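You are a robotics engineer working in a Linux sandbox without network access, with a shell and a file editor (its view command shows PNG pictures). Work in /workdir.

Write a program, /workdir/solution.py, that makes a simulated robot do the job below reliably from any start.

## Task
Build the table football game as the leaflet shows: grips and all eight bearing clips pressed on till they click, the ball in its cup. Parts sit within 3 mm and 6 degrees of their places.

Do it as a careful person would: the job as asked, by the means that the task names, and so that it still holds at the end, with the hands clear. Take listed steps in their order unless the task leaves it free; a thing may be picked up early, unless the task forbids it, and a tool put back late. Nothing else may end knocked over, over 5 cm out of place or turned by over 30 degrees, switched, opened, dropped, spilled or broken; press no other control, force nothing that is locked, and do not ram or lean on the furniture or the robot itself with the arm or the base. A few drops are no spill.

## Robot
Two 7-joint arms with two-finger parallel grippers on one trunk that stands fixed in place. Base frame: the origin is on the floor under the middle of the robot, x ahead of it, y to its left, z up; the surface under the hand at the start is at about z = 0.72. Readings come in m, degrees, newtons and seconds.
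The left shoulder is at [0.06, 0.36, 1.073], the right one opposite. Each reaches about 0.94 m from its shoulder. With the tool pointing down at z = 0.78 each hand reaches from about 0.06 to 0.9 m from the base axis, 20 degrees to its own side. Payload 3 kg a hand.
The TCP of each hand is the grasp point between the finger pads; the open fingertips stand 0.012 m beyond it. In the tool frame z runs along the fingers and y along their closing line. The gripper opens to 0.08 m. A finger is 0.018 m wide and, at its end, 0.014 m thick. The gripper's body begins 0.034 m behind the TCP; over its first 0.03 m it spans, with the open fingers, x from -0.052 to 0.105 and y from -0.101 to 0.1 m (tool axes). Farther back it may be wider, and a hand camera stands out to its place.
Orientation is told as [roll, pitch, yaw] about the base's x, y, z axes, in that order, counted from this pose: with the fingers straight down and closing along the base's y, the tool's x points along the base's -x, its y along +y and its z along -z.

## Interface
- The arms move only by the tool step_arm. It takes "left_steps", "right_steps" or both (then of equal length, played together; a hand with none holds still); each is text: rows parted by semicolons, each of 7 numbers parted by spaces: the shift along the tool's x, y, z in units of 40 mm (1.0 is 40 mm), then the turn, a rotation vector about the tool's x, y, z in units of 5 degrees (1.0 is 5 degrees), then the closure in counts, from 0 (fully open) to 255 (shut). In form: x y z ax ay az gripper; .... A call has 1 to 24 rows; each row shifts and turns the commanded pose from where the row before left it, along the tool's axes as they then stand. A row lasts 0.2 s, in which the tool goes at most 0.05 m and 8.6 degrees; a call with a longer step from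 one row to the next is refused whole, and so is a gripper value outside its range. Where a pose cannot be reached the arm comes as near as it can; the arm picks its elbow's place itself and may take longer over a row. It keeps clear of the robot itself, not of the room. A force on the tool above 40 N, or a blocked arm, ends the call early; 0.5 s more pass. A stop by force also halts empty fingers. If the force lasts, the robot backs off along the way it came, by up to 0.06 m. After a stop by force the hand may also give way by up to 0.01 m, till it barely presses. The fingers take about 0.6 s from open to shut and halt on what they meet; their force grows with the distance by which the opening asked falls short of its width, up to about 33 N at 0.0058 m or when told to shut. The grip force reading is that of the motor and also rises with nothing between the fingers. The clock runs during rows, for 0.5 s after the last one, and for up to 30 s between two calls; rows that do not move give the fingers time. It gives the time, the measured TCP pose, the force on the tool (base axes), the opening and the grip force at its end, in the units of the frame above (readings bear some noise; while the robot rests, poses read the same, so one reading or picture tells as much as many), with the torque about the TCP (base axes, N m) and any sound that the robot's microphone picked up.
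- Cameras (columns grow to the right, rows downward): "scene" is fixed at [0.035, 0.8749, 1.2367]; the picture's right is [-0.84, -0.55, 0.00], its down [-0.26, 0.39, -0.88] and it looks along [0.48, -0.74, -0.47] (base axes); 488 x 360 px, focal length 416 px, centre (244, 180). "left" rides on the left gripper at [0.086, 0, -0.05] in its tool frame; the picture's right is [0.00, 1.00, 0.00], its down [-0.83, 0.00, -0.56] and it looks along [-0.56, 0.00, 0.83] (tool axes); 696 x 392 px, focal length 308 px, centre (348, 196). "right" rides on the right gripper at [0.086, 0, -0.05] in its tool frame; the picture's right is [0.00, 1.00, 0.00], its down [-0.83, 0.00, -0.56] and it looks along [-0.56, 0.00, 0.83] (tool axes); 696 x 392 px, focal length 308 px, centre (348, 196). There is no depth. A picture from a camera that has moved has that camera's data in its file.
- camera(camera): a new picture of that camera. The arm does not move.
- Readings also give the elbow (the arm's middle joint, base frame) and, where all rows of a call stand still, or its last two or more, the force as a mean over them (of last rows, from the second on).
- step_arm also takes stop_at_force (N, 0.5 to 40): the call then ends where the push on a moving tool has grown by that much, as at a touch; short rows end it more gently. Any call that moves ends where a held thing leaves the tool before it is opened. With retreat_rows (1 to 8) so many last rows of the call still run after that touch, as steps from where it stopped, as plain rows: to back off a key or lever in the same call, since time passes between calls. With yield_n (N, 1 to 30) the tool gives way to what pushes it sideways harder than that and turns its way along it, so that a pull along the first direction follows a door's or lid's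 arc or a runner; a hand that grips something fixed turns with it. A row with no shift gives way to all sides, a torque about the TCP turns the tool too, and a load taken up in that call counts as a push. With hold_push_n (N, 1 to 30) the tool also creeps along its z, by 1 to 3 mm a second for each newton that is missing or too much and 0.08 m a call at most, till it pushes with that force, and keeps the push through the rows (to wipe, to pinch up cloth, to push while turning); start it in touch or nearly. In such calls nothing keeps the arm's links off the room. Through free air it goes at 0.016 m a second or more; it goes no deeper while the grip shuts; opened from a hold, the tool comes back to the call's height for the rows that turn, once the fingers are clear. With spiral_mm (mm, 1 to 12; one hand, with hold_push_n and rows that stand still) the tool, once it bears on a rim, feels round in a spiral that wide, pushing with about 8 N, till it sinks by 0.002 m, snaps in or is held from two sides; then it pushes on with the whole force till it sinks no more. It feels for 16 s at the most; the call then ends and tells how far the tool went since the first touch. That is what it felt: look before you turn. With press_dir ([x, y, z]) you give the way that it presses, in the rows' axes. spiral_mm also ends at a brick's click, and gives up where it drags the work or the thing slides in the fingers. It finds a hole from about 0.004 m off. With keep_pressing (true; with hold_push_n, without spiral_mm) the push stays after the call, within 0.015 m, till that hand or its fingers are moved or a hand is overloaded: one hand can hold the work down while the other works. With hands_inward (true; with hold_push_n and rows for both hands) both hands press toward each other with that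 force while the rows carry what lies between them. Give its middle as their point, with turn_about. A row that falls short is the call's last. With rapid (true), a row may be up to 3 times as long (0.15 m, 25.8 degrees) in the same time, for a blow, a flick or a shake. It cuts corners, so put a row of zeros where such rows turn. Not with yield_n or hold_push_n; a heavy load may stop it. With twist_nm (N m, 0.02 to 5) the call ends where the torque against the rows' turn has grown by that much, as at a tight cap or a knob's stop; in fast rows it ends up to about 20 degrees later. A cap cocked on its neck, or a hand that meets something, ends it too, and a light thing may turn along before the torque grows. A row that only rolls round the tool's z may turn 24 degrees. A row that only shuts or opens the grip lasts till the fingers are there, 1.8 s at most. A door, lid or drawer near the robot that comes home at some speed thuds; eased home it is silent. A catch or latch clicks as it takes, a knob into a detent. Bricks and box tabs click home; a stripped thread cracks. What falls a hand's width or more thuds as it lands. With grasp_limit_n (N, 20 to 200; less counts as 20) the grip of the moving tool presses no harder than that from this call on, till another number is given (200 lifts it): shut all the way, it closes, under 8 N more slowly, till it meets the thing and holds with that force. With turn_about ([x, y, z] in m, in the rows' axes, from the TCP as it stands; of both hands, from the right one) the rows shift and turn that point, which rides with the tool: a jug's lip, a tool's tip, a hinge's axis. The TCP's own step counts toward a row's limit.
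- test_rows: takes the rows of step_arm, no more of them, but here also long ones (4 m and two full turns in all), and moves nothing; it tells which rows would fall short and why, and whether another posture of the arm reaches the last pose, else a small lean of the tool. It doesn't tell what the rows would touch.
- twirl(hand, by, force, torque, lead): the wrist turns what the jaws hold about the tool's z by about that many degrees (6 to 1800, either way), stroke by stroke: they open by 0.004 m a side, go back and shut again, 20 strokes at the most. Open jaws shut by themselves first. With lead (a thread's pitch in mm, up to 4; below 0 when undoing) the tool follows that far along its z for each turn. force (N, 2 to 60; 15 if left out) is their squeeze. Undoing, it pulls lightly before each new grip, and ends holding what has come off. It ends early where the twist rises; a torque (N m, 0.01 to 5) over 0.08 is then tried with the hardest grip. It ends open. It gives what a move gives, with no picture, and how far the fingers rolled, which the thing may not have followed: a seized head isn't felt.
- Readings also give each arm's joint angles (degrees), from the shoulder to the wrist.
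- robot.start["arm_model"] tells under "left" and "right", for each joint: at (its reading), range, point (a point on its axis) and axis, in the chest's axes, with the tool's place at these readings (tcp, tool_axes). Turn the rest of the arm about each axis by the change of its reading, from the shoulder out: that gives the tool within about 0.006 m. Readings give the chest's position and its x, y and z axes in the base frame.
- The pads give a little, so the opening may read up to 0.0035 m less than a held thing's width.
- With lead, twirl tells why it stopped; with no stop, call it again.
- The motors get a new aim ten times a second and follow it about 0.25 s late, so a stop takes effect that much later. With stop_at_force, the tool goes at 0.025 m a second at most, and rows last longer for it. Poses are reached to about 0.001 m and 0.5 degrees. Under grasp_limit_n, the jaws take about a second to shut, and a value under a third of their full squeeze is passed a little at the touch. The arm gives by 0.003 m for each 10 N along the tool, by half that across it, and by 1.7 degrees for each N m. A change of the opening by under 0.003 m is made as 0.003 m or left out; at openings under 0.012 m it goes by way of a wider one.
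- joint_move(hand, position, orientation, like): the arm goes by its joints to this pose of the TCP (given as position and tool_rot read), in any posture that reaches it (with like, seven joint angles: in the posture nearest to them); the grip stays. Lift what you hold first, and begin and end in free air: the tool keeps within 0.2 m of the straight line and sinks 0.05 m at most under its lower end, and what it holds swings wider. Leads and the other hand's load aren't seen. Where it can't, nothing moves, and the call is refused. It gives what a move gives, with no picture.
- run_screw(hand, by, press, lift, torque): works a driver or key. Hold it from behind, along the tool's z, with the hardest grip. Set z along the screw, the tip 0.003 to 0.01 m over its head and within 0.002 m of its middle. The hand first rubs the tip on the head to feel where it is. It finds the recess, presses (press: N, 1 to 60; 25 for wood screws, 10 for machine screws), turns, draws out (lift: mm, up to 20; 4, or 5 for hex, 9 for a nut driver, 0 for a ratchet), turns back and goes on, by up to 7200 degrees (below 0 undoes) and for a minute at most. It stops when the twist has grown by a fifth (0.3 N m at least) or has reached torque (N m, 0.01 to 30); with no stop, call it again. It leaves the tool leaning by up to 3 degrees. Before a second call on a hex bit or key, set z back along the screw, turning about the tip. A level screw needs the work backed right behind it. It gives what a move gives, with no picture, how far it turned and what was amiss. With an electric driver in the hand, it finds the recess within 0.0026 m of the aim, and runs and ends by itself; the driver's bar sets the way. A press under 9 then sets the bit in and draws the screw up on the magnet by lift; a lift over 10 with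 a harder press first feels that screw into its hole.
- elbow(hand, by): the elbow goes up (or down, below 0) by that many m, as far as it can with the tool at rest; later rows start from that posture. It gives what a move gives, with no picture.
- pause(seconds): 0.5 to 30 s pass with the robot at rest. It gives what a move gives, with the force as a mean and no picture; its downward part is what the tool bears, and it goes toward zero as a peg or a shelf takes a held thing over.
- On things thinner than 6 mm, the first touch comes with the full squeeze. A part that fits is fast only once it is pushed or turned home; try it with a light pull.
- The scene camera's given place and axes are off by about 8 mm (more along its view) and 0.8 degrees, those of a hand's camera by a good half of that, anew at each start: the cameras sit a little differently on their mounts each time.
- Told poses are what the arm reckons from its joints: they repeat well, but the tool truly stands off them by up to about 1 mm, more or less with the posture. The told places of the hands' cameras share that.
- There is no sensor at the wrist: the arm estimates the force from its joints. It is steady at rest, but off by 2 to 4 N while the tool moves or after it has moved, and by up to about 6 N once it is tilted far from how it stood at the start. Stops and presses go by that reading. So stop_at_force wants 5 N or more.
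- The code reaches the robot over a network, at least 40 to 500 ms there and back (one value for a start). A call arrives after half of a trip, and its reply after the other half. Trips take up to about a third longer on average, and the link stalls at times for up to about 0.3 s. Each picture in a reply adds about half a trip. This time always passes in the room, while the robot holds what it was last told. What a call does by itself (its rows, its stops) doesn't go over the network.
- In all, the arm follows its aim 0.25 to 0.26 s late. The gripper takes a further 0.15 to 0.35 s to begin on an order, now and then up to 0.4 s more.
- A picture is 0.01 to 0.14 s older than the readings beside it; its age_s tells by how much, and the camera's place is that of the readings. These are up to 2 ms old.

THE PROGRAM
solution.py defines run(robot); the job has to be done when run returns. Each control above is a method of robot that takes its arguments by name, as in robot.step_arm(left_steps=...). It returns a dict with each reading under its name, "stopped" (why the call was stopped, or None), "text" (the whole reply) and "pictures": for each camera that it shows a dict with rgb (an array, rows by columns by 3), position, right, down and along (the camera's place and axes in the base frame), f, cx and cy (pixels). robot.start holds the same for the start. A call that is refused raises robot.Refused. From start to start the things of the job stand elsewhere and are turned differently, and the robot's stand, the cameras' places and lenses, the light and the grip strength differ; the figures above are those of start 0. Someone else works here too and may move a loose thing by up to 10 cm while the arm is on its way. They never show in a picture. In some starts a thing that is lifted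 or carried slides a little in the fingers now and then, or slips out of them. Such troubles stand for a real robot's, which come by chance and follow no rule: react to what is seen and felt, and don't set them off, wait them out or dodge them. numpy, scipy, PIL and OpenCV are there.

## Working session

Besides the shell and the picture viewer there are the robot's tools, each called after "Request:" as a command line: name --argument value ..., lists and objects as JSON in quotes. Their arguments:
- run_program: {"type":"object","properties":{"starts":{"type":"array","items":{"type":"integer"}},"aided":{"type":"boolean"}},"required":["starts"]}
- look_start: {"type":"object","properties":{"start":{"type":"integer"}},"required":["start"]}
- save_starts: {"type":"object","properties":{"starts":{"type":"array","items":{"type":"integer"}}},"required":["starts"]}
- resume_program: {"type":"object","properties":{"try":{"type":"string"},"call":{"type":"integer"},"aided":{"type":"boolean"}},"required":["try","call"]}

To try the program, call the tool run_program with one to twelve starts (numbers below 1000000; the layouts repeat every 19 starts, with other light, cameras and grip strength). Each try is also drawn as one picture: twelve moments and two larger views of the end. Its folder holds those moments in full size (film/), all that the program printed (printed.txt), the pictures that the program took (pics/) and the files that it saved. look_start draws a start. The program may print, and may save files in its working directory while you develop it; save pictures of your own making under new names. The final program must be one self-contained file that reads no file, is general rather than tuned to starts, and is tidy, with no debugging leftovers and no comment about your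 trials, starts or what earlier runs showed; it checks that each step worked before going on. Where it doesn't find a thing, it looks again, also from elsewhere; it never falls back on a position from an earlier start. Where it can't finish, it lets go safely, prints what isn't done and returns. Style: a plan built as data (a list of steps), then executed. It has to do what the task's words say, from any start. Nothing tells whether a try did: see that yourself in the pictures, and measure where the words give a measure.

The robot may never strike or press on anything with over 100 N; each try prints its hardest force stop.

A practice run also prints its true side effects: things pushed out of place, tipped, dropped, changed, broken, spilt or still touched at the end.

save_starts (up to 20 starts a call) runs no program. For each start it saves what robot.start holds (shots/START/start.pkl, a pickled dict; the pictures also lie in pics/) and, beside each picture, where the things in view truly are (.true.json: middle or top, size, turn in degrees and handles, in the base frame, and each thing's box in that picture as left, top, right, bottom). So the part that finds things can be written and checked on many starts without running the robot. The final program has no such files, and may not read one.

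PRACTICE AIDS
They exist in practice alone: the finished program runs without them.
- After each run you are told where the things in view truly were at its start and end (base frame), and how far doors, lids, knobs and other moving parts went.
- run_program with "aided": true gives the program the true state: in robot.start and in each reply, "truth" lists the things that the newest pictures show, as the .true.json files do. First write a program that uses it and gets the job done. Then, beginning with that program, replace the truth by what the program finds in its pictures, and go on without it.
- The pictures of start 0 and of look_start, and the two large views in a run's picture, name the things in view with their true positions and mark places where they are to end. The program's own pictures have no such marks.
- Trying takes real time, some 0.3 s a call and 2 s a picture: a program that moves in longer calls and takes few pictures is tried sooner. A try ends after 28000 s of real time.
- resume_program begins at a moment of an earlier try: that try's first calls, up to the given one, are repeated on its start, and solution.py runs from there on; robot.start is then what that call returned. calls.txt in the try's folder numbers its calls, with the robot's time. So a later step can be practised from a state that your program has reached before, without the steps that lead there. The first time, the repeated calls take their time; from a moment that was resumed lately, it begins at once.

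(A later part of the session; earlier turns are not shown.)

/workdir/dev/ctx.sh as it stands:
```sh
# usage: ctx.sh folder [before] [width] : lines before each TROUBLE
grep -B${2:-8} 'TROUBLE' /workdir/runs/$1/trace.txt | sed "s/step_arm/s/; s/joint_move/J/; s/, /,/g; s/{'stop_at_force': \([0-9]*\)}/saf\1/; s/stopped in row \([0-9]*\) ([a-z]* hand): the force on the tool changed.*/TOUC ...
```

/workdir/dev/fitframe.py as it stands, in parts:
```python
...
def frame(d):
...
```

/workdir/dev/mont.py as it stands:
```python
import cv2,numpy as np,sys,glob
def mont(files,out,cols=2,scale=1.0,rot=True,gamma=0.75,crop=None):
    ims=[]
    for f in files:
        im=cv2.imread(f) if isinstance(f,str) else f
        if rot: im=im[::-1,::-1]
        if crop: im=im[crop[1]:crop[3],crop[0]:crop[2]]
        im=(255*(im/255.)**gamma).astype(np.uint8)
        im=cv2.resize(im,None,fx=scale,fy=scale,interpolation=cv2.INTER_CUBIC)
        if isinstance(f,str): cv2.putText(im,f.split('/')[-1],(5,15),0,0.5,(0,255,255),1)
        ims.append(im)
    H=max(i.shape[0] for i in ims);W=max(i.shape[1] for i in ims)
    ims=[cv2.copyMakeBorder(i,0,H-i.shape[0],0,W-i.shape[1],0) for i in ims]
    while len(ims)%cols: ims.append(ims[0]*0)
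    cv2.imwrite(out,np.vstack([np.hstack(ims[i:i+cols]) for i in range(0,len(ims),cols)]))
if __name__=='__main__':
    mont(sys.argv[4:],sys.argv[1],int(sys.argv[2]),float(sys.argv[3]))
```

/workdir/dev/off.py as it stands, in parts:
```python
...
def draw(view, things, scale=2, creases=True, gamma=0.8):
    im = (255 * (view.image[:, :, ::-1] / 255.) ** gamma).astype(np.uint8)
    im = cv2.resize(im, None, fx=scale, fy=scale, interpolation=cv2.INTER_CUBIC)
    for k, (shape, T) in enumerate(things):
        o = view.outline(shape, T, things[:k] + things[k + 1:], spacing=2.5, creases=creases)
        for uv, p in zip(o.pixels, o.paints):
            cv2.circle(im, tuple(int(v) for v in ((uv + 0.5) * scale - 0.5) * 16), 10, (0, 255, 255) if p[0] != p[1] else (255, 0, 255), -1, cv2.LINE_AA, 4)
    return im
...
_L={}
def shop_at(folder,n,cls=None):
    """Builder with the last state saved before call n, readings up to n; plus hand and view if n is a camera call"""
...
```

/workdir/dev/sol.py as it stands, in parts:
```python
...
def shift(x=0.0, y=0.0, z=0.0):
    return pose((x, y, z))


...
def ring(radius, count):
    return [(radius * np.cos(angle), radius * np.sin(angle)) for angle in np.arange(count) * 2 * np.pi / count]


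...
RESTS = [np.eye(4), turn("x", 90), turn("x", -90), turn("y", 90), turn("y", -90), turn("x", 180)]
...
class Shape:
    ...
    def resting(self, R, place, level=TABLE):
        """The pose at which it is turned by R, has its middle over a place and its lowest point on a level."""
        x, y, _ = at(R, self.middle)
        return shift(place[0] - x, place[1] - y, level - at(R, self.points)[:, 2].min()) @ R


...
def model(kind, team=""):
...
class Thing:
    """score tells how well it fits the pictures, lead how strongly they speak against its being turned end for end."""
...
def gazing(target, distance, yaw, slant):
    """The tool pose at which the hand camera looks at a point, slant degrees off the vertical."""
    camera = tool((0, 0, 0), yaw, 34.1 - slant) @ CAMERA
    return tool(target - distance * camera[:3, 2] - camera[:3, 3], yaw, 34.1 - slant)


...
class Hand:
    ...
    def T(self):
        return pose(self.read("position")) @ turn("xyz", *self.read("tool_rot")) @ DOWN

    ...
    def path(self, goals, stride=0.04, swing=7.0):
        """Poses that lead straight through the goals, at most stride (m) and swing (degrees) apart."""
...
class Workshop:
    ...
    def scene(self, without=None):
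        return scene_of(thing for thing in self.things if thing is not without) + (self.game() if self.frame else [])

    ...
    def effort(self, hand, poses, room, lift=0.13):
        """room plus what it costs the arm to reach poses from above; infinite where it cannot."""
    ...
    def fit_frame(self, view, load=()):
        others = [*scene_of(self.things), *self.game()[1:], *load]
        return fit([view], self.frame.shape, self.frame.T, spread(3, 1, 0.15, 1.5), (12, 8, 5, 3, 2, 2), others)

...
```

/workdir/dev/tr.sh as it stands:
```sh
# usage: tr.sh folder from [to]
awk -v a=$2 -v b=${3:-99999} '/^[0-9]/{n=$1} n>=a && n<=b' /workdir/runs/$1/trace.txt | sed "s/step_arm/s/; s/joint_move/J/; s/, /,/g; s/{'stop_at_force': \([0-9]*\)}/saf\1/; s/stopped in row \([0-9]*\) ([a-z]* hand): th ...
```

Request:
run_program --starts '[112,113,114,115,116,117,118,119,120,121,122,123]' --aided true

```text
start 112: the program ran to its end; ended at 1150 s after 723 calls; force stops 0; side effects: none; picture: runs/026_start112/film.png
truly, at the start (base frame, m): table football frame middle [0.57, 0.011, 0.763], turned -78.0 degrees; keeper rod middle [0.64, -0.338, 0.763], turned 90.0 degrees; striker rod middle [0.7, -0.338, 0.763], turned -90.0 degrees; red goal middle [0.552, -0.285, 0.744], turned -61.0 degrees; striker rod middle [0.64, 0.358, 0.763], turned 90.0 degrees; keeper rod middle [0.7, 0.358, 0.763], turned -90.0 degrees; blue goal middle [0.796, 0.248, 0.744], turned -71.0 degrees; rod grip middle [0.476, -0.198, 0.73], turned 114.0 degrees; rod grip middle [0.476, -0.352, 0.73], turned 167.0 degrees; bearing clip middle [0.576, -0.213, 0.729], turned 74.0 degrees; bearing clip middle [0.419, -0.417, 0.729], turned 147.0 degrees; bearing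 clip middle [0.767, -0.171, 0.729], turned -98.0 degrees; bearing clip middle [0.456, -0.279, 0.729], turned 0.0 degrees; rod grip middle [0.548, 0.315, 0.73], turned -38.0 degrees; rod grip middle [0.525, 0.41, 0.73], turned -27.0 degrees; bearing clip middle [0.398, 0.304, 0.729], turned 85.0 degrees
truly, at the end (base frame, m): table football frame middle [0.571, 0.011, 0.763], turned -78.0 degrees; keeper rod middle [0.477, -0.027, 0.771], turned 12.0 degrees; striker rod middle [0.607, 0.004, 0.771], turned 13.0 degrees; red goal middle [0.423, -0.024, 0.757], turned 103.0 degrees; striker rod middle [0.536, 0.011, 0.771], turned -168.0 degrees; keeper rod middle [0.667, 0.043, 0.771], turned -168.0 degrees; blue goal middle [0.721, 0.041, 0.757], turned -78.0 degrees; game ball middle [0.552, 0.098, 0.811], turned 114.0 degrees; rod grip middle [0.506, -0.163, 0.782], turned 13.0 degrees; rod grip middle [0.638, -0.132, 0.782], turned 17.0 degrees; bearing clip middle [0.65, 0.118, 0.796], turned 102.0 degrees; bearing clip middle [0.558, -0.088, 0.796], turned 102.0 degrees; bearing clip middle [0.585, 0.104, 0.796], turned -78.0 degrees; bearing clip middle [0.493, -0.102, 0.796], turned -77.0 degrees; rod grip middle [0.507, 0.147, 0.782], turned 12.0 degrees; rod grip middle [0.637, 0.178, 0.782], turned 11.0 degrees
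built
calls 723 t 1150 cpu 98 real 1869

start 113: the program ran to its end; ended at 1375 s after 858 calls; force stops 0; side effects: none; picture: runs/026_start113/film.png
truly, at the start (base frame, m): table football frame middle [0.619, 0.03, 0.763], turned -87.0 degrees; keeper rod middle [0.69, -0.288, 0.763], turned 90.0 degrees; striker rod middle [0.75, -0.288, 0.763], turned -90.0 degrees; red goal middle [0.535, -0.324, 0.744], turned -159.0 degrees; striker rod middle [0.69, 0.408, 0.763], turned 90.0 degrees; keeper rod middle [0.75, 0.408, 0.763], turned -90.0 degrees; blue goal middle [0.662, 0.204, 0.744], turned 118.0 degrees; game ball middle [0.552, 0.269, 0.73], turned 6.0 degrees; rod grip middle [0.628, -0.208, 0.73], turned 157.0 degrees; rod grip middle [0.634, -0.386, 0.73], turned 141.0 degrees; bearing clip middle [0.644, -0.123, 0.729], turned -11.0 degrees; bearing clip middle [0.58, -0.161, 0.729], turned -51.0 degrees; bearing clip middle [0.479, -0.189, 0.729], turned -152.0 degrees; bearing clip middle [0.565, -0.235, 0.729], turned 58.0 degrees; rod grip middle [0.608, 0.375, 0.73], turned -25.0 degrees; rod grip middle [0.514, 0.382, 0.73], turned -53.0 degrees
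truly, at the end (base frame, m): table football frame middle [0.622, 0.03, 0.763], turned -87.0 degrees; keeper rod middle [0.52, 0.009, 0.771], turned -177.0 degrees; striker rod middle [0.656, 0.017, 0.771], turned -177.0 degrees; red goal middle [0.469, 0.018, 0.757], turned 93.0 degrees; striker rod middle [0.588, 0.038, 0.771], turned 3.0 degrees; keeper rod middle [0.721, 0.045, 0.771], turned -177.0 degrees; blue goal middle [0.774, 0.034, 0.757], turned -87.0 degrees; game ball middle [0.616, 0.117, 0.811], turned -78.0 degrees; rod grip middle [0.53, -0.13, 0.782], turned 8.0 degrees; rod grip middle [0.664, -0.122, 0.782], turned -177.0 degrees; bearing clip middle [0.527, -0.07, 0.796], turned 93.0 degrees; bearing clip middle [0.517, 0.112, 0.796], turned 93.0 degrees; bearing clip middle [0.593, -0.066, 0.796], turned 93.0 degrees; bearing clip middle [0.717, 0.123, 0.796], turned -87.0 degrees; rod grip middle [0.58, 0.177, 0.782], turned 3.0 degrees; rod grip middle [0.714, 0.184, 0.782], turned -177.0 degrees
built
calls 858 t 1375 cpu 128 real 2200

start 114: the program ran to its end; ended at 1856 s after 1065 calls; force stops 0; side effects: none; picture: runs/026_start114/film.png
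truly, at the start (base frame, m): table football frame middle [0.498, 0.045, 0.763], turned -91.0 degrees; keeper rod middle [0.54, -0.338, 0.763], turned 90.0 degrees; striker rod middle [0.6, -0.338, 0.763], turned -90.0 degrees; red goal middle [0.587, -0.155, 0.744], turned 88.0 degrees; striker rod middle [0.54, 0.358, 0.763], turned 90.0 degrees; keeper rod middle [0.6, 0.358, 0.763], turned -90.0 degrees; blue goal middle [0.391, 0.344, 0.744], turned 151.0 degrees; game ball middle [0.695, 0.374, 0.73], turned 124.0 degrees; rod grip middle [0.448, -0.315, 0.73], turned 137.0 degrees; rod grip middle [0.32, -0.267, 0.73], turned 157.0 degrees; bearing clip middle [0.428, -0.203, 0.729], turned -38.0 degrees; bearing clip middle [0.396, -0.283, 0.729], turned -104.0 degrees; bearing clip middle [0.488, -0.389, 0.729], turned -61.0 degrees; rod grip middle [0.453, 0.271, 0.73], turned -61.0 degrees; rod grip middle [0.427, 0.448, 0.73], turned -55.0 degrees; bearing clip middle [0.673, 0.22, 0.729], turned 23.0 degrees
truly, at the end (base frame, m): table football frame middle [0.497, 0.044, 0.763], turned -91.0 degrees; keeper rod middle [0.397, 0.03, 0.771], turned -1.0 degrees; striker rod middle [0.531, 0.028, 0.771], turned 82.0 degrees; red goal middle [0.345, 0.044, 0.757], turned 89.0 degrees; striker rod middle [0.464, 0.055, 0.771], turned 179.0 degrees; keeper rod middle [0.597, 0.052, 0.771], turned 179.0 degrees; blue goal middle [0.649, 0.038, 0.757], turned -91.0 degrees; game ball middle [0.499, 0.131, 0.811], turned 170.0 degrees; rod grip middle [0.393, -0.109, 0.782], turned -1.0 degrees; rod grip middle [0.527, -0.111, 0.782], turned 178.0 degrees; bearing clip middle [0.599, 0.129, 0.796], turned 89.0 degrees; bearing clip middle [0.465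, 0.132, 0.796], turned 89.0 degrees; bearing clip middle [0.461, -0.05, 0.796], turned -91.0 degrees; bearing clip middle [0.529, -0.051, 0.796], turned 88.0 degrees; rod grip middle [0.601, 0.191, 0.782], turned 180.0 degrees; rod grip middle [0.467, 0.194, 0.782], turned -2.0 degrees
make room: the right arm was stopped: stopped (right hand): the held thing left the tool; the commanded pose is now the measured one
make room: there is no clear way for the left hand
make room: the fingers did not shut on the clip as they should
lower blue goal: the right hand fell short by 1 mm (stopped in row 3 (right hand): the held thing left the tool; the commanded pose is now the measured one)
press blue grip on the blue keeper rod: the left hand has met something
press blue grip on the blue keeper rod: the left hand has met something
built
calls 1065 t 1856 cpu 190 real 2336

start 115: the program ran to its end; ended at 1180 s after 791 calls; force stops 0; side effects: none; picture: runs/026_start115/film.png
truly, at the start (base frame, m): table football frame middle [0.557, -0.084, 0.763], turned -94.0 degrees; keeper rod middle [0.64, -0.438, 0.763], turned 90.0 degrees; striker rod middle [0.7, -0.438, 0.763], turned -90.0 degrees; red goal middle [0.505, -0.257, 0.744], turned 161.0 degrees; striker rod middle [0.64, 0.258, 0.763], turned 90.0 degrees; keeper rod middle [0.7, 0.258, 0.763], turned -90.0 degrees; blue goal middle [0.758, 0.17, 0.744], turned -90.0 degrees; rod grip middle [0.561, -0.407, 0.73], turned 160.0 degrees; rod grip middle [0.532, -0.524, 0.73], turned 111.0 degrees; bearing clip middle [0.449, -0.397, 0.729], turned -27.0 degrees; bearing clip middle [0.412, -0.278, 0.729], turned -92.0 degrees; bearing clip middle [0.901, -0.352, 0.729],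 turned 82.0 degrees; bearing clip middle [0.598, -0.554, 0.729], turned -170.0 degrees; rod grip middle [0.41, 0.198, 0.73], turned -41.0 degrees; rod grip middle [0.541, 0.261, 0.73], turned -15.0 degrees; bearing clip middle [0.533, 0.343, 0.729], turned -113.0 degrees
truly, at the end (base frame, m): table football frame middle [0.557, -0.084, 0.763], turned -94.0 degrees; keeper rod middle [0.456, -0.094, 0.771], turned -4.0 degrees; striker rod middle [0.59, -0.104, 0.771], turned -4.0 degrees; red goal middle [0.405, -0.078, 0.757], turned 86.0 degrees; striker rod middle [0.524, -0.075, 0.771], turned -57.0 degrees; keeper rod middle [0.658, -0.083, 0.771], turned 176.0 degrees; blue goal middle [0.709, -0.098, 0.757], turned -94.0 degrees; game ball middle [0.564, 0.003, 0.811], turned -24.0 degrees; rod grip middle [0.446, -0.233, 0.782], turned 176.0 degrees; rod grip middle [0.58, -0.242, 0.782], turned -4.0 degrees; bearing clip middle [0.451, -0.172, 0.796], turned -94.0 degrees; bearing clip middle [0.517, -0.176, 0.796], turned -94.0 degrees; bearing clip middle [0.663, -0.004, 0.796], turned 86.0 degrees; bearing clip middle [0.585, -0.181, 0.796], turned -94.0 degrees; rod grip middle [0.534, 0.064, 0.782], turned -4.0 degrees; rod grip middle [0.668, 0.056, 0.782], turned -4.0 degrees
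built
calls 791 t 1180 cpu 97 real 1888

start 116: the program ran to its end; ended at 1568 s after 1004 calls; force stops 0; side effects: none; picture: runs/026_start116/film.png
truly, at the start (base frame, m): table football frame middle [0.565, -0.026, 0.763], turned -93.0 degrees; keeper rod middle [0.64, -0.388, 0.763], turned 90.0 degrees; striker rod middle [0.7, -0.388, 0.763], turned -90.0 degrees; red goal middle [0.756, -0.321, 0.744], turned -44.0 degrees; striker rod middle [0.64, 0.308, 0.763], turned 90.0 degrees; keeper rod middle [0.7, 0.308, 0.763], turned -90.0 degrees; blue goal middle [0.565, 0.136, 0.744], turned 26.0 degrees; game ball middle [0.581, 0.328, 0.73], turned -62.0 degrees; rod grip middle [0.411, -0.298, 0.73], turned 170.0 degrees; rod grip middle [0.517, -0.374, 0.73], turned -175.0 degrees; bearing clip middle [0.548, -0.183, 0.729], turned 38.0 degrees; bearing clip middle [0.485, -0.441, 0.729], turned 73.0 degrees; bearing clip middle [0.62, -0.204, 0.729], turned 124.0 degrees; bearing clip middle [0.473, -0.503, 0.729], turned -123.0 degrees; rod grip middle [0.52, 0.285, 0.73], turned -51.0 degrees; rod grip middle [0.446, 0.226, 0.73], turned -37.0 degrees
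truly, at the end (base frame, m): table football frame middle [0.565, -0.023, 0.763], turned -93.0 degrees; keeper rod middle [0.464, -0.035, 0.771], turned -3.0 degrees; striker rod middle [0.597, -0.042, 0.771], turned -3.0 degrees; red goal middle [0.412, -0.018, 0.757], turned 87.0 degrees; striker rod middle [0.53, -0.013, 0.771], turned 177.0 degrees; keeper rod middle [0.665, -0.02, 0.771], turned 177.0 degrees; blue goal middle [0.717, -0.035, 0.757], turned -93.0 degrees; game ball middle [0.569, 0.065, 0.811], turned 116.0 degrees; rod grip middle [0.455, -0.173, 0.782], turned -3.0 degrees; rod grip middle [0.589, -0.18, 0.782], turned 177.0 degrees; bearing clip middle [0.536, 0.066, 0.796], turned -93.0 degrees; bearing clip middle [0.525, -0.116, 0.796], turned 87.0 degrees; bearing clip middle [0.459, -0.112, 0.796], turned -93.0 degrees; bearing clip middle [0.593, -0.119, 0.796], turned -93.0 degrees; rod grip middle [0.673, 0.119, 0.782], turned 177.0 degrees; rod grip middle [0.538, 0.126, 0.782], turned -4.0 degrees
make room: the fingers did not shut on the clip as they should
make room: the clip has slipped out
built
calls 1004 t 1568 cpu 139 real 2082

start 117: the program ran to its end; ended at 1179 s after 783 calls; force stops 0; side effects: none; picture: runs/026_start117/film.png
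truly, at the start (base frame, m): table football frame middle [0.583, -0.048, 0.763], turned -96.0 degrees; keeper rod middle [0.64, -0.438, 0.763], turned 90.0 degrees; striker rod middle [0.7, -0.438, 0.763], turned -90.0 degrees; red goal middle [0.477, -0.498, 0.744], turned 109.0 degrees; striker rod middle [0.64, 0.258, 0.763], turned 90.0 degrees; keeper rod middle [0.7, 0.258, 0.763], turned -90.0 degrees; blue goal middle [0.568, 0.13, 0.744], turned -12.0 degrees; game ball middle [0.424, 0.195, 0.73], turned -159.0 degrees; rod grip middle [0.461, -0.276, 0.73], turned 140.0 degrees; rod grip middle [0.524, -0.406, 0.73], turned 132.0 degrees; bearing clip middle [0.546, -0.26, 0.729], turned 42.0 degrees; bearing clip middle [0.506, -0.308, 0.729], turned -12.0 degrees; bearing clip middle [0.386, -0.351, 0.729], turned -89.0 degrees; bearing clip middle [0.542, -0.204, 0.729], turned -84.0 degrees; rod grip middle [0.492, 0.191, 0.73], turned -37.0 degrees; rod grip middle [0.6, 0.263, 0.73], turned -46.0 degrees
truly, at the end (base frame, m): table football frame middle [0.584, -0.049, 0.763], turned -96.0 degrees; keeper rod middle [0.482, -0.056, 0.771], turned -6.0 degrees; striker rod middle [0.616, -0.07, 0.771], turned -5.0 degrees; red goal middle [0.432, -0.036, 0.757], turned 84.0 degrees; striker rod middle [0.551, -0.038, 0.771], turned 175.0 degrees; keeper rod middle [0.685, -0.051, 0.771], turned 174.0 degrees; blue goal middle [0.735, -0.07, 0.757], turned -96.0 degrees; game ball middle [0.593, 0.037, 0.811], turned -30.0 degrees; rod grip middle [0.467, -0.194, 0.782], turned 174.0 degrees; rod grip middle [0.601, -0.209, 0.782], turned -6.0 degrees; bearing clip middle [0.608, -0.147, 0.796], turned -96.0 degrees; bearing clip middle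 [0.693, 0.027, 0.796], turned -96.0 degrees; bearing clip middle [0.54, -0.14, 0.796], turned -96.0 degrees; bearing clip middle [0.474, -0.132, 0.796], turned -96.0 degrees; rod grip middle [0.566, 0.101, 0.782], turned 175.0 degrees; rod grip middle [0.7, 0.087, 0.782], turned -6.0 degrees
built
calls 783 t 1179 cpu 101 real 1765

start 118: the program ran to its end; ended at 2772 s after 1379 calls; force stops 0; side effects: none; picture: runs/026_start118/film.png
truly, at the start (base frame, m): table football frame middle [0.562, -0.001, 0.763], turned -93.0 degrees; keeper rod middle [0.59, -0.338, 0.763], turned 90.0 degrees; striker rod middle [0.65, -0.338, 0.763], turned -90.0 degrees; red goal middle [0.516, -0.179, 0.744], turned 121.0 degrees; striker rod middle [0.59, 0.358, 0.763], turned 90.0 degrees; keeper rod middle [0.65, 0.358, 0.763], turned -90.0 degrees; blue goal middle [0.339, 0.157, 0.744], turned 24.0 degrees; game ball middle [0.796, 0.304, 0.73], turned 152.0 degrees; rod grip middle [0.54, -0.309, 0.73], turned 167.0 degrees; bearing clip middle [0.399, -0.467, 0.729], turned -18.0 degrees; bearing clip middle [0.373, -0.192, 0.729], turned 159.0 degrees; bearing clip middle [0.358, -0.303, 0.729], turned 77.0 degrees; bearing clip middle [0.395, -0.345, 0.729], turned -116.0 degrees; rod grip middle [0.485, 0.298, 0.73], turned -50.0 degrees; rod grip middle [0.401, 0.313, 0.73], turned -3.0 degrees; bearing clip middle [0.445, 0.212, 0.729], turned 121.0 degrees
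truly, at the end (base frame, m): table football frame middle [0.564, -0.001, 0.763], turned -93.0 degrees; keeper rod middle [0.463, -0.013, 0.771], turned -3.0 degrees; striker rod middle [0.597, -0.019, 0.771], turned -2.0 degrees; red goal middle [0.412, 0.002, 0.757], turned 88.0 degrees; striker rod middle [0.53, 0.009, 0.771], turned -3.0 degrees; keeper rod middle [0.664, 0.003, 0.771], turned 177.0 degrees; blue goal middle [0.716, -0.011, 0.757], turned -92.0 degrees; game ball middle [0.568, 0.086, 0.811], turned -76.0 degrees; rod grip middle [0.456, -0.152, 0.782], turned 177.0 degrees; rod grip middle [0.591, -0.157, 0.782], turned 177.0 degrees; bearing clip middle [0.593, -0.097, 0.796], turned 87.0 degrees; bearing clip middle [0.602, 0.085, 0.796], turned 87.0 degrees; bearing clip middle [0.46, -0.09, 0.796], turned 87.0 degrees; rod grip middle [0.537, 0.148, 0.782], turned -4.0 degrees; rod grip middle [0.671, 0.142, 0.782], turned -3.0 degrees; bearing clip middle [0.668, 0.082, 0.796], turned -92.0 degrees
lower red goal: the right arm was stopped: stopped (right hand): the held thing left the tool; the commanded pose is now the measured one
lower blue goal: the right arm was stopped: stopped (right hand): the held thing left the tool; the commanded pose is now the measured one
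lower blue goal: there is no room to take the goal
press red grip on the red keeper rod: the right arm was stopped: stopped (right hand): the held thing left the tool; the commanded pose is now the measured one
press red grip on the red keeper rod: the right arm was stopped: stopped (right hand): the held thing left the tool; the commanded pose is now the measured one
built
calls 1379 t 2772 cpu 466 real 3471

start 119: the program ran to its end; ended at 1163 s after 746 calls; force stops 0; side effects: none; picture: runs/026_start119/film.png
truly, at the start (base frame, m): table football frame middle [0.552, -0.037, 0.763], turned -88.0 degrees; keeper rod middle [0.59, -0.388, 0.763], turned 90.0 degrees; striker rod middle [0.65, -0.388, 0.763], turned -90.0 degrees; red goal middle [0.467, -0.23, 0.744], turned 116.0 degrees; striker rod middle [0.59, 0.308, 0.763], turned 90.0 degrees; keeper rod middle [0.65, 0.308, 0.763], turned -90.0 degrees; blue goal middle [0.385, 0.413, 0.744], turned 12.0 degrees; game ball middle [0.442, 0.175, 0.73], turned 157.0 degrees; rod grip middle [0.449, -0.381, 0.73], turned 156.0 degrees; rod grip middle [0.405, -0.378, 0.73], turned 137.0 degrees; bearing clip middle [0.699, -0.256, 0.729], turned 142.0 degrees; bearing clip middle [0.717, -0.174, 0.729], turned 75.0 degrees; bearing clip middle [0.507, -0.425, 0.729], turned 86.0 degrees; bearing clip middle [0.495, -0.338, 0.729], turned 92.0 degrees; rod grip middle [0.495, 0.244, 0.73], turned -42.0 degrees; rod grip middle [0.544, 0.255, 0.73], turned -31.0 degrees
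truly, at the end (base frame, m): table football frame middle [0.554, -0.037, 0.763], turned -89.0 degrees; keeper rod middle [0.454, -0.057, 0.771], turned 1.0 degrees; striker rod middle [0.588, -0.054, 0.771], turned -179.0 degrees; red goal middle [0.401, -0.045, 0.757], turned 91.0 degrees; striker rod middle [0.52, -0.029, 0.771], turned -179.0 degrees; keeper rod middle [0.654, -0.027, 0.771], turned -179.0 degrees; blue goal middle [0.706, -0.037, 0.757], turned -89.0 degrees; game ball middle [0.552, 0.051, 0.811], turned -111.0 degrees; rod grip middle [0.457, -0.196, 0.782], turned 1.0 degrees; rod grip middle [0.591, -0.193, 0.782], turned 180.0 degrees; bearing clip middle [0.456, -0.134, 0.796], turned -89.0 degrees; bearing clip middle [0.651, 0.053, 0.796], turned 91.0 degrees; bearing clip middle [0.656, -0.129, 0.796], turned -89.0 degrees; bearing clip middle [0.522, -0.132, 0.796], turned 91.0 degrees; rod grip middle [0.516, 0.11, 0.782], turned -179.0 degrees; rod grip middle [0.651, 0.112, 0.782], turned 1.0 degrees
built
calls 746 t 1163 cpu 108 real 1905

start 120: the program ran to its end; ended at 1498 s after 843 calls; force stops 0; side effects: none; picture: runs/026_start120/film.png
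truly, at the start (base frame, m): table football frame middle [0.596, 0.072, 0.763], turned -90.0 degrees; keeper rod middle [0.69, -0.288, 0.763], turned 90.0 degrees; striker rod middle [0.75, -0.288, 0.763], turned -90.0 degrees; red goal middle [0.779, -0.082, 0.744], turned 61.0 degrees; striker rod middle [0.69, 0.408, 0.763], turned 90.0 degrees; keeper rod middle [0.75, 0.408, 0.763], turned -90.0 degrees; blue goal middle [0.533, 0.225, 0.744], turned -81.0 degrees; game ball middle [0.584, 0.506, 0.73], turned 5.0 degrees; rod grip middle [0.639, -0.118, 0.73], turned -173.0 degrees; rod grip middle [0.463, -0.232, 0.73], turned 122.0 degrees; bearing clip middle [0.581, -0.185, 0.729], turned 48.0 degrees; bearing clip middle [0.493, -0.068, 0.729], turned -70.0 degrees; bearing clip middle [0.6, -0.396, 0.729], turned 167.0 degrees; bearing clip middle [0.524, -0.419, 0.729], turned -49.0 degrees; rod grip middle [0.615, 0.348, 0.73], turned -16.0 degrees; rod grip middle [0.547, 0.37, 0.73], turned -23.0 degrees
truly, at the end (base frame, m): table football frame middle [0.595, 0.071, 0.763], turned -90.0 degrees; keeper rod middle [0.495, 0.056, 0.771], turned 0.0 degrees; striker rod middle [0.629, 0.057, 0.771], turned 178.0 degrees; red goal middle [0.443, 0.069, 0.758], turned 88.0 degrees; striker rod middle [0.562, 0.081, 0.771], turned -26.0 degrees; keeper rod middle [0.696, 0.081, 0.771], turned 180.0 degrees; blue goal middle [0.748, 0.066, 0.757], turned -90.0 degrees; game ball middle [0.596, 0.158, 0.811], turned -42.0 degrees; rod grip middle [0.628, -0.082, 0.782], turned 2.0 degrees; rod grip middle [0.494, -0.083, 0.782], turned 180.0 degrees; bearing clip middle [0.63, 0.159, 0.796], turned -90.0 degrees; bearing clip middle [0.696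, 0.158, 0.796], turned -90.0 degrees; bearing clip middle [0.495, -0.022, 0.796], turned 90.0 degrees; bearing clip middle [0.561, -0.023, 0.796], turned -90.0 degrees; rod grip middle [0.563, 0.22, 0.782], turned -180.0 degrees; rod grip middle [0.697, 0.22, 0.782], turned -1.0 degrees
make room: the fingers did not shut on the grip as they should
built
calls 843 t 1498 cpu 113 real 2274

start 121: the program ran to its end; ended at 1478 s after 794 calls; force stops 0; side effects: none; picture: runs/026_start121/film.png
truly, at the start (base frame, m): table football frame middle [0.62, 0.064, 0.763], turned -90.0 degrees; keeper rod middle [0.69, -0.288, 0.763], turned 90.0 degrees; striker rod middle [0.75, -0.288, 0.763], turned -90.0 degrees; red goal middle [0.548, -0.154, 0.744], turned 155.0 degrees; striker rod middle [0.69, 0.408, 0.763], turned 90.0 degrees; keeper rod middle [0.75, 0.408, 0.763], turned -90.0 degrees; blue goal middle [0.606, 0.28, 0.744], turned -41.0 degrees; game ball middle [0.518, 0.298, 0.73], turned -121.0 degrees; rod grip middle [0.613, -0.252, 0.73], turned 128.0 degrees; rod grip middle [0.526, -0.295, 0.73], turned 174.0 degrees; bearing clip middle [0.583, -0.074, 0.729], turned -14.0 degrees; bearing clip middle [0.48, -0.225, 0.729], turned 143.0 degrees; bearing clip middle [0.455, -0.28, 0.729], turned -124.0 degrees; bearing clip middle [0.64, -0.405, 0.729], turned 48.0 degrees; rod grip middle [0.527, 0.395, 0.73], turned -45.0 degrees; rod grip middle [0.466, 0.368, 0.73], turned -32.0 degrees
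truly, at the end (base frame, m): table football frame middle [0.553, 0.075, 0.763], turned -90.0 degrees; keeper rod middle [0.453, 0.059, 0.771], turned 0.0 degrees; striker rod middle [0.587, 0.061, 0.771], turned 174.0 degrees; red goal middle [0.401, 0.072, 0.757], turned 90.0 degrees; striker rod middle [0.52, 0.086, 0.771], turned -179.0 degrees; keeper rod middle [0.653, 0.085, 0.771], turned 180.0 degrees; blue goal middle [0.705, 0.071, 0.757], turned -90.0 degrees; game ball middle [0.554, 0.162, 0.811], turned 150.0 degrees; rod grip middle [0.587, -0.078, 0.782], turned 9.0 degrees; rod grip middle [0.452, -0.08, 0.782], turned 0.0 degrees; bearing clip middle [0.519, -0.019, 0.796], turned -90.0 degrees; bearing clip middle [0.453, -0.019, 0.796], turned 90.0 degrees; bearing clip middle [0.587, -0.02, 0.796], turned -90.0 degrees; bearing clip middle [0.653, -0.02, 0.796], turned -90.0 degrees; rod grip middle [0.654, 0.224, 0.782], turned 0.0 degrees; rod grip middle [0.52, 0.225, 0.782], turned 0.0 degrees
make room: the left hand has met something
built
calls 794 t 1478 cpu 110 real 1874

start 122: the program ran to its end; ended at 1254 s after 771 calls; force stops 0; side effects: none; picture: runs/026_start122/film.png
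truly, at the start (base frame, m): table football frame middle [0.667, 0.011, 0.763], turned -90.0 degrees; keeper rod middle [0.69, -0.338, 0.763], turned 90.0 degrees; striker rod middle [0.75, -0.338, 0.763], turned -90.0 degrees; red goal middle [0.69, -0.138, 0.744], turned 29.0 degrees; striker rod middle [0.69, 0.358, 0.763], turned 90.0 degrees; keeper rod middle [0.75, 0.358, 0.763], turned -90.0 degrees; blue goal middle [0.551, 0.211, 0.744], turned -21.0 degrees; game ball middle [0.487, 0.513, 0.73], turned -177.0 degrees; rod grip middle [0.564, -0.306, 0.73], turned 110.0 degrees; rod grip middle [0.631, -0.289, 0.73], turned 145.0 degrees; bearing clip middle [0.534, -0.39, 0.729], turned -68.0 degrees; bearing clip middle [0.484, -0.441, 0.729], turned -45.0 degrees; bearing clip middle [0.827, -0.156, 0.729], turned -49.0 degrees; bearing clip middle [0.577, -0.126, 0.729], turned 31.0 degrees; rod grip middle [0.605, 0.294, 0.73], turned -34.0 degrees; rod grip middle [0.578, 0.414, 0.73], turned 0.0 degrees
truly, at the end (base frame, m): table football frame middle [0.668, 0.012, 0.763], turned -89.0 degrees; keeper rod middle [0.568, -0.004, 0.771], turned 1.0 degrees; striker rod middle [0.702, -0.002, 0.771], turned 36.0 degrees; red goal middle [0.516, 0.007, 0.757], turned 91.0 degrees; striker rod middle [0.634, 0.023, 0.771], turned -1.0 degrees; keeper rod middle [0.768, 0.023, 0.771], turned -179.0 degrees; blue goal middle [0.82, 0.01, 0.757], turned -89.0 degrees; game ball middle [0.667, 0.099, 0.811], turned 47.0 degrees; rod grip middle [0.704, -0.141, 0.782], turned -180.0 degrees; rod grip middle [0.569, -0.143, 0.782], turned 1.0 degrees; bearing clip middle [0.703, -0.082, 0.796], turned -89.0 degrees; bearing clip middle [0.769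, -0.081, 0.796], turned -89.0 degrees; bearing clip middle [0.635, -0.083, 0.796], turned 91.0 degrees; bearing clip middle [0.569, -0.083, 0.796], turned -89.0 degrees; rod grip middle [0.633, 0.162, 0.782], turned 0.0 degrees; rod grip middle [0.767, 0.162, 0.782], turned 0.0 degrees
make room: the fingers did not shut on the clip as they should
built
calls 771 t 1254 cpu 113 real 1981

start 123: the program ran to its end; ended at 1337 s after 771 calls; force stops 0; side effects: none; picture: runs/026_start123/film.png
truly, at the start (base frame, m): table football frame middle [0.673, 0.038, 0.763], turned -96.0 degrees; keeper rod middle [0.74, -0.288, 0.763], turned 90.0 degrees; striker rod middle [0.8, -0.288, 0.763], turned -90.0 degrees; red goal middle [0.576, -0.157, 0.744], turned -144.0 degrees; striker rod middle [0.74, 0.408, 0.763], turned 90.0 degrees; keeper rod middle [0.8, 0.408, 0.763], turned -90.0 degrees; blue goal middle [0.594, 0.358, 0.744], turned -108.0 degrees; game ball middle [0.785, 0.218, 0.73], turned 99.0 degrees; rod grip middle [0.653, -0.223, 0.73], turned 154.0 degrees; rod grip middle [0.607, -0.306, 0.73], turned 141.0 degrees; bearing clip middle [0.491, -0.257, 0.729], turned -133.0 degrees; bearing clip middle [0.503, -0.115, 0.729], turned 132.0 degrees; bearing clip middle [0.651, -0.373, 0.729], turned -117.0 degrees; bearing clip middle [0.735, -0.118, 0.729], turned -140.0 degrees; rod grip middle [0.646, 0.249, 0.73], turned -36.0 degrees; rod grip middle [0.686, 0.403, 0.73], turned -16.0 degrees
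truly, at the end (base frame, m): table football frame middle [0.673, 0.037, 0.763], turned -96.0 degrees; keeper rod middle [0.572, 0.033, 0.771], turned -6.0 degrees; striker rod middle [0.705, 0.019, 0.771], turned 101.0 degrees; red goal middle [0.521, 0.05, 0.757], turned 84.0 degrees; striker rod middle [0.64, 0.051, 0.771], turned -14.0 degrees; keeper rod middle [0.774, 0.037, 0.771], turned 174.0 degrees; blue goal middle [0.824, 0.018, 0.757], turned -96.0 degrees; game ball middle [0.682, 0.124, 0.811], turned 2.0 degrees; rod grip middle [0.557, -0.105, 0.782], turned -5.0 degrees; rod grip middle [0.691, -0.119, 0.782], turned 174.0 degrees; bearing clip middle [0.564, -0.046, 0.796], turned -96.0 degrees; bearing clip middle [0.648, 0.128, 0.796], turned -96.0 degrees; bearing clip middle [0.697, -0.06, 0.796], turned -96.0 degrees; bearing clip middle [0.629, -0.053, 0.796], turned -96.0 degrees; rod grip middle [0.655, 0.189, 0.782], turned 174.0 degrees; rod grip middle [0.789, 0.175, 0.782], turned -6.0 degrees
built
calls 771 t 1337 cpu 101 real 1803
```

```bash
cd /workdir; sh dev/ctx.sh 026_start114 16 170 | grep -B17 "met something" | grep -v " J " | head -40; echo; sh dev/ctx.sh 026_start114 7 170 | grep -B7 "no clear way\|did not shut"; echo; sh dev/ctx.sh 026_start121 8 170
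```

```text
--
   # load grip [0.98,0.98,0.98,0.64,0.58] 81 w19.4 [0.8682,0.9948,0.0737] true[0.1,-1.3,0.0] tilt90
818 s  t1428.7 l p[600.2,214.3,869.8] r[-0.1,0.0,-91.3] F[-0.5,1.5,-0.4] w19.4 
820 s  t1431.2 l p[549.4,165.1,921.4] r[0.1,4.1,-91.0] F[-0.4,1.2,-0.3] w19.4 
821 camera left
   # frame 0.78 581 [-0.0205,-0.4767,0.1262,-0.9232,0.1929,-0.4478]
823 s  t1434.8 l p[600.2,214.6,830.4] r[0.0,0.1,-91.3] F[-0.6,1.0,0.1] w19.4 
824 camera left
   # load grip [0.98,0.98,0.98,0.59,0.55] 82 w19.4 [0.71,1.36,-0.49] true[-0.2,-0.8,0.3] tilt90
826 s  t1440.9 r p[593.5,-110.3,827.2] r[-0.1,0.1,88.6] F[-0.5,1.1,0.5] w0.0 
827 s saf8 t1443.3 r p[594.1,-109.4,784.9] r[-0.1,0.1,88.6] F[-1.2,2.6,0.4] w0.0 
828 s saf8 t1444.3 r p[593.2,-102.9,784.8] r[-0.1,0.1,89.0] F[-1.5,1.8,0.4] w0.0 
829 s saf8 t1446.8 l p[601.5,214.0,799.4] r[0.2,-0.2,-91.2] F[-1.1,0.9,-0.2] w19.4 TOUCH3
830 s saf8 t1448.0 l p[601.3,213.9,799.0] r[0.2,-0.2,-91.3] F[-0.1,1.5,0.2] w19.4 TOUCH1
   # TROUBLE press blue grip on the blue keeper rod the left hand has met something
--
   # load grip [0.98,0.98,0.98,0.65,0.23] 116 w19.4 [-0.9223,-0.1709,0.1372] true[-0.4,0.1,0.1] tilt90
886 s  t1552.9 l p[599.5,215.3,869.9] r[-0.1,-9.9,-91.4] F[-0.1,1.4,-0.3] w19.4 
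888 s  t1555.8 l p[549.1,166.0,921.4] r[0.0,4.1,-91.3] F[-0.4,0.7,-1.6] w19.4 
889 camera left
   # frame 0.80 569 [0.2518,-0.3505,0.1216,-0.9756,0.1599,-0.6013]
891 s  t1559.7 l p[600.5,215.0,832.2] r[-0.2,-10.1,-91.2] F[-0.2,1.7,-0.1] w19.4 
892 camera left
   # load grip [0.97,0.97,0.97,0.58,0.23] 117 w19.4 [-0.8399,0.169,0.1316] true[-0.4,0.5,-0.0] tilt90
894 s  t1565.7 r p[593.3,-109.9,827.0] r[-0.1,-0.1,-91.1] F[-0.1,1.5,0.7] w0.0 
895 s saf8 t1568.1 r p[593.6,-109.7,784.7] r[-0.1,-0.2,-91.1] F[-1.2,1.0,1.8] w0.0 
896 s saf8 t1569.2 r p[594.0,-102.7,785.0] r[-0.1,-0.2,-91.1] F[-1.0,0.2,1.6] w0.0 
897 s saf8 t1571.6 l p[601.2,214.8,801.2] r[0.1,-10.5,-91.2] F[-0.3,2.0,0.5] w19.4 TOUCH3
898 s saf8 t1572.8 l p[601.4,214.7,801.2] r[0.0,-10.0,-91.2] F[0.5,1.3,0.0] w19.4 TOUCH1
   # TROUBLE press blue grip on the blue keeper rod the left hand has met something

115 J  t235.3 l p[319.5,193.8,994.8] r[0.1,-11.1,-80.1] F[-1.0,1.2,1.3] w80.0 
116 s  t237.6 l p[320.0,193.5,798.5] r[-0.1,-11.0,-80.0] F[-0.2,0.1,0.3] w80.0 
117 camera left
118 s  t239.2 l p[319.8,193.8,870.1] r[-0.1,-10.9,-80.0] F[-0.1,0.5,0.6] w80.0 
119 J  t242.6 l p[325.3,184.5,869.9] r[0.1,14.2,-0.1] F[-1.1,1.0,-1.0] w80.0 
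120 s  t244.0 l p[325.5,184.3,842.6] r[0.1,14.2,-0.1] F[-1.0,-0.1,0.1] w80.0 
121 camera left
   # TROUBLE make room there is no clear way for the left hand
--
130 J  t262.2 l p[321.2,185.3,870.3] r[0.0,20.1,131.3] F[1.0,1.7,-0.4] w80.0 
131 s  t263.8 l p[320.7,184.8,829.5] r[-0.1,20.0,131.1] F[1.1,2.2,0.1] w80.0 
132 camera left
   # inspect clip 0.96 26 [0.26,0.64,0.0,0.0,-0.0,12.29]
133 s  t265.7 l p[320.5,185.5,829.7] r[-0.1,20.0,132.1] F[0.8,2.0,0.4] w36.1 
134 s saf8 t270.1 l p[320.6,186.1,737.2] r[0.0,20.0,132.1] F[-0.1,2.3,-0.4] w36.1 
135 s  t271.6 l p[320.4,186.1,737.3] r[-0.1,20.0,132.1] F[0.2,2.0,-0.7] w0.0 
   # TROUBLE make room the fingers did not shut on the clip as they should

70 s  t159.2 r p[399.9,-540.2,1040.4] r[0.0,0.2,0.0] F[0.5,-0.9,0.1] w80.0 
71 J  t163.4 l p[632.3,208.7,870.2] r[-0.1,-0.1,102.5] F[-0.7,-0.8,0.3] w80.0 
72 s  t165.1 l p[631.5,209.2,827.3] r[0.0,-0.1,102.5] F[-1.0,-1.7,1.4] w80.0 
73 camera left
   # inspect clip 0.71 0 [-0.65,0.5,-0.0,-0.0,0.0,-8.21]
74 s  t167.8 l p[632.0,208.0,827.0] r[-0.1,-0.1,102.0] F[-1.8,0.1,-1.3] w37.0 
75 s saf8 t171.4 l p[631.9,207.6,770.6] r[0.2,0.0,101.9] F[-1.0,-1.1,1.4] w37.0 TOUCH4
76 s saf8 t172.9 l p[631.8,207.8,770.4] r[0.3,0.0,101.9] F[-0.5,0.8,0.7] w37.0 TOUCH1
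   # TROUBLE make room the left hand has met something
```

```bash
cd /workdir/dev; export OMP_NUM_THREADS=1 OPENBLAS_NUM_THREADS=1; sh tr.sh 026_start114 790 1000 150 | grep "#" | grep -v "load\|frame\|noted\|fallen\|alike" | cut -c1-150 | head -30; python - <<'E'
from off import *
ims=[]
for n in (821,824):
    shop,hand,v=shop_at('026_start114',n); ims.append(draw(v,shop.scene(),1)[::-1,::-1])
print([(t['name'],t['centre']) for t in shop.readings['truth'] if isinstance(t,dict)])
print([(t.kind,np.round(t.T[:3,3],3)) for t in shop.things])
shop,hand,v=shop_at('026_start121',73); ims.append(draw(v,shop.scene(),1)[::-1,::-1])
print([(t['name'],t['centre']) for t in shop.readings['truth'] if isinstance(t,dict) and 'frame' in t['name']],shop.frame.T[:3,3])
shop,hand,v=shop_at('026_start114',132); ims.append(draw(v,shop.scene(),1)[::-1,::-1])
for n in (132,134,135):
    shop,_,_=shop_at('026_start114',n); print([(t['centre'],t['tilt']) for t in shop.readings['truth'] if isinstance(t,dict) and 'clip' in t['name']])
cv2.imwrite('../tmp/m.png',np.vstack([np.hstack(ims[:2]),np.hstack(ims[2:])]))
E
```

```text
   # pressed True 21N 8.7mm
   ## STEP 20 press blue grip on the blue keeper rod cpu134 real1830
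   # rod 0.76 103 -1.2mm -3.0deg next 1
   # take left blue grip [0.3189,-0.1811,0.73] grasp [0.0,2.0,5.5] 0.0 0.0
   # inspect grip 0.91 93 [0.066,-0.0174,-0.0,0.0,-0.0,-1.1339]
   # bore 93.4907 305.3009
   # TROUBLE press blue grip on the blue keeper rod the left hand has met something
   # set down grip [0.42,0.34,0.73] -90.0
   # examined ('grip','blue') [0.42,0.34,0.73] 0 4 -> [0.4196,0.3384,0.73] 0 0.9907 55.3923 | rod grip true[0.4,0.6,-0.0] tilt90 h20
   # rod 0.88 70 -0.8mm 2.5deg next 1
   # take left blue grip [0.4196,0.3384,0.73] grasp [0.0,2.52,6.88] 0.4 0.0
   # inspect grip 0.96 101 [-0.2031,-0.2312,-0.0,0.0,0.0,-0.5115]
   # bore 100.7972 354.0975
   # TROUBLE press blue grip on the blue keeper rod the left hand has met something
   # set down grip [0.42,0.34,0.73] -90.0
   # examined ('grip','blue') [0.42,0.34,0.73] 0 4 -> [0.4204,0.339,0.73] 0 0.9898 57.4314 | rod grip true[0.6,1.0,-0.0] tilt90 h20
   # rod 0.74 122 -1.1mm 10.1deg next 1
   # rod 0.86 73 -7.3mm 0.9deg next -1
   # take left blue grip [0.4204,0.339,0.73] grasp [0.0,2.52,6.88] 0.4 0.0
   # inspect grip 0.95 103 [-0.0133,0.1728,-0.0,0.0,0.0,-0.3859]
   # bore 103.4362 360.1178
   # enter (0,0) h1.2 [-0.1277,-0.4475]
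   # pressed True 20N 9.2mm
   ## STEP 21 straighten on the red keeper rod cpu169 real2226
[('table football frame', [0.497, 0.044, 0.763]), ('keeper rod', [0.396, 0.032, 0.771]), ('striker rod', [0.531, 0.028, 0.771]), ('red goal', [0.345, 0.044, 0.757]), ('striker rod', [0.463, 0.053, 0.771]), ('keeper rod', [0.598, 0.051, 0.771]), ('blue goal', [0.649, 0.037, 0.757]), ('game ball', [0.695, 0.374, 0.73]), ('rod grip', [0.394, -0.107, 0.782]), ('rod grip', [0.527, -0.111, 0.782]), ('bearing clip', [0.599, 0.129, 0.796]), ('bearing clip', [0.465, 0.132, 0.796]), ('bearing clip', [0.461, -0.05, 0.796]), ('bearing clip', [0.529, -0.051, 0.796]), ('rod grip', [0.6, 0.212, 0.825]), ('rod grip', [0.466, 0.191, 0.782])]
[('rack', array([0.573, 0.345, 0.72 ])), ('rack', array([ 0.569, -0.325,  0.72 ])), ('leaflet', array([0.714, 0.072, 0.72 ])), ('ball', array([0.695, 0.373, 0.73 ])), ('ring', array([0.355, 0.434, 0.72 ])), ('grip', array([ 0.319, -0.181,  0.73 ]))]
[('table football frame', [0.552, 0.075, 0.763])] [0.62 0.06 0.72]
[([0.428, -0.203, 0.729], 0), ([0.322, 0.185, 0.729], 90), ([0.396, -0.283, 0.729], 0), ([0.488, -0.389, 0.729], 0)]
[([0.428, -0.203, 0.729], 0), ([0.296, 0.231, 0.729], 90), ([0.396, -0.283, 0.729], 0), ([0.488, -0.389, 0.729], 0)]
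[([0.428, -0.203, 0.729], 0), ([0.296, 0.231, 0.729], 90), ([0.396, -0.283, 0.729], 0), ([0.488, -0.389, 0.729], 0)]
```

View /workdir/tmp/m.png

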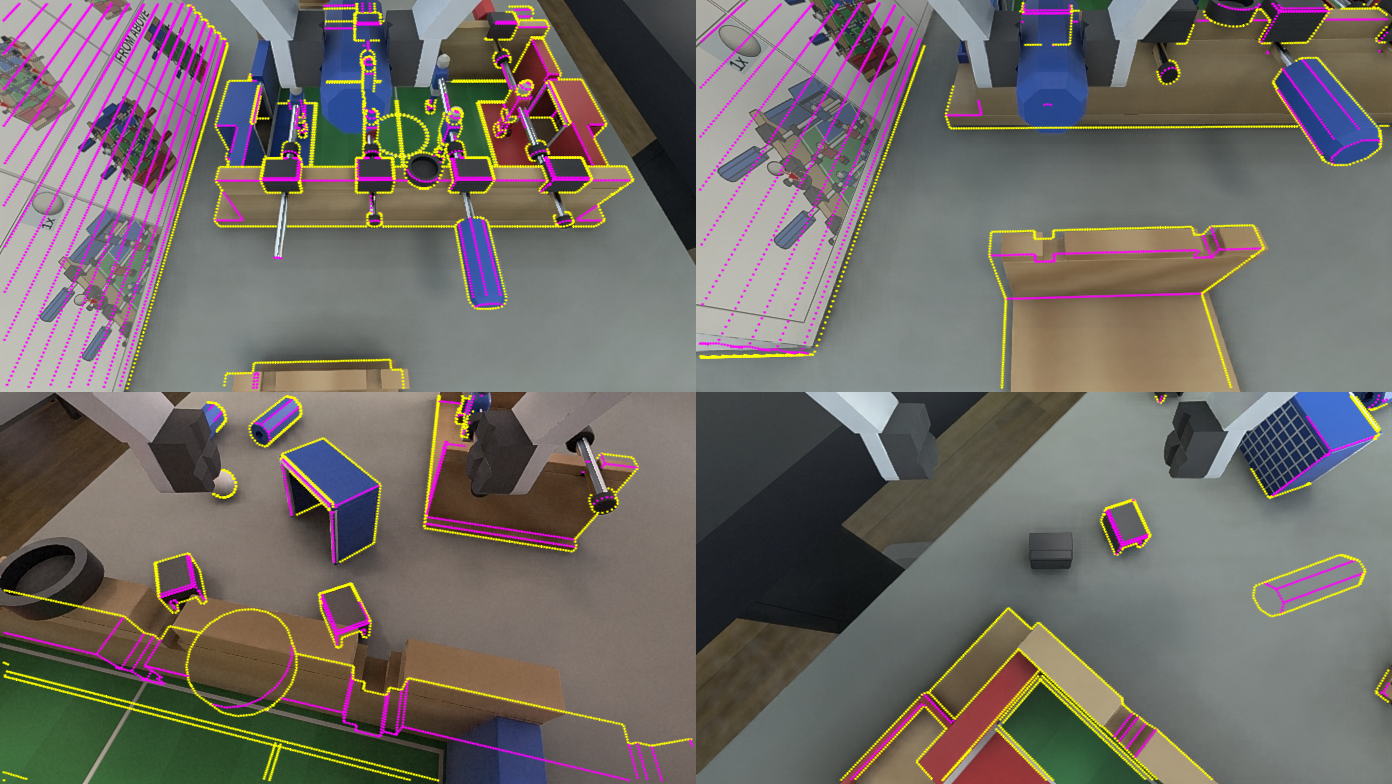

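```bash
cd /workdir/dev; export OMP_NUM_THREADS=1 OPENBLAS_NUM_THREADS=1; cat > t_moved.py <<'E'
from off import *
import os,re,off
from multiprocessing import Pool
def one(path):
    f=os.path.basename(path); n=0; out=[]; rng=np.random.default_rng(0)
    for l in open(path+'/trace.txt'):
        if l[:1].isdigit(): n=int(l.split()[0])
        if '# inspect' in l:
            shop,hand,v=shop_at(f,n)
            if v is None: continue
            r=shop.fit_frame(v); T=shop.frame.T
            shop.frame=Thing('frame','',shift(*ring(rng.uniform(.02,.1),36)[rng.integers(36)])@T); m=shop.fit_frame(v)
            out.append((f[-3:],n,r.count,r.score,m.count,m.score))
    off._L.clear(); return out
if __name__=='__main__':
    with Pool(2) as p: R=sum(p.map(one,sorted(glob.glob('/workdir/runs/026_start*'))),[])
    A=np.array([r[2:] for r in R]); print(len(A))
    print([(r[0],r[1],r[2],round(float(r[3]),2)) for r in R if r[2]>120 and r[3]<0.6])
    for c in (120,200,300):
        k=A[:,2]>c; print(c,k.sum(),'moved score pct',np.percentile(A[k,3],[50,75,90,97]).round(2),'true',np.percentile(A[A[:,0]>c,1],[1,3,10,50]).round(2))
E
time python t_moved.py; python - <<'E'
from off import *
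shop,hand,v=shop_at('026_start114',121); hand.aim=hand.T
th=Thing('clip','',model('clip').resting(RESTS[3],(0.322,0.185)))
poses=np.array([gazing(th.middle,*w) for w in product(np.add((.13,.18),.022),np.add(75,(0,22,-22)),(45,33,20))])
for lift in (0,.03,.06): print(shop.effort(hand,poses,0.08*np.arange(18),lift).round(1))
print(poses[:,2,3])
E
```

```text
345
[('114', 229, 372, 0.58), ('116', 79, 723, 0.57), ('121', 73, 696, 0.06), ('121', 91, 806, 0.03), ('121', 108, 425, 0.2), ('121', 144, 873, 0.05)]
120 89 moved score pct [0.1  0.23 0.49 0.66] true [0.05 0.13 0.62 0.82]
200 66 moved score pct [0.12 0.23 0.47 0.56] true [0.04 0.05 0.59 0.79]
300 38 moved score pct [0.12 0.21 0.39 0.48] true [0.03 0.05 0.35 0.76]
[1.5 2.  1.6 1.1 2.1 2.  2.3 2.4 1.7 1.9 2.5 3.1 2.  2.6 3.9 3.  3.2 3. ]
[1.8 2.  2.5 inf 2.7 3.4 2.4 2.4 2.1 1.9 2.5 3.2 2.  2.6 4.3 3.  3.2 3. ]
[2.2 2.1 3.2 inf 3.  inf 2.5 2.5 2.3 1.9 2.5 3.1 2.  2.6 4.4 2.9 3.2 3. ]
[0.807 0.808 0.806 0.807 0.808 0.806 0.807 0.808 0.806 0.842 0.85  0.853 0.842 0.85  0.853 0.842 0.85  0.853]
real	0m35.214s
user	1m2.117s
sys	0m0.728s
```

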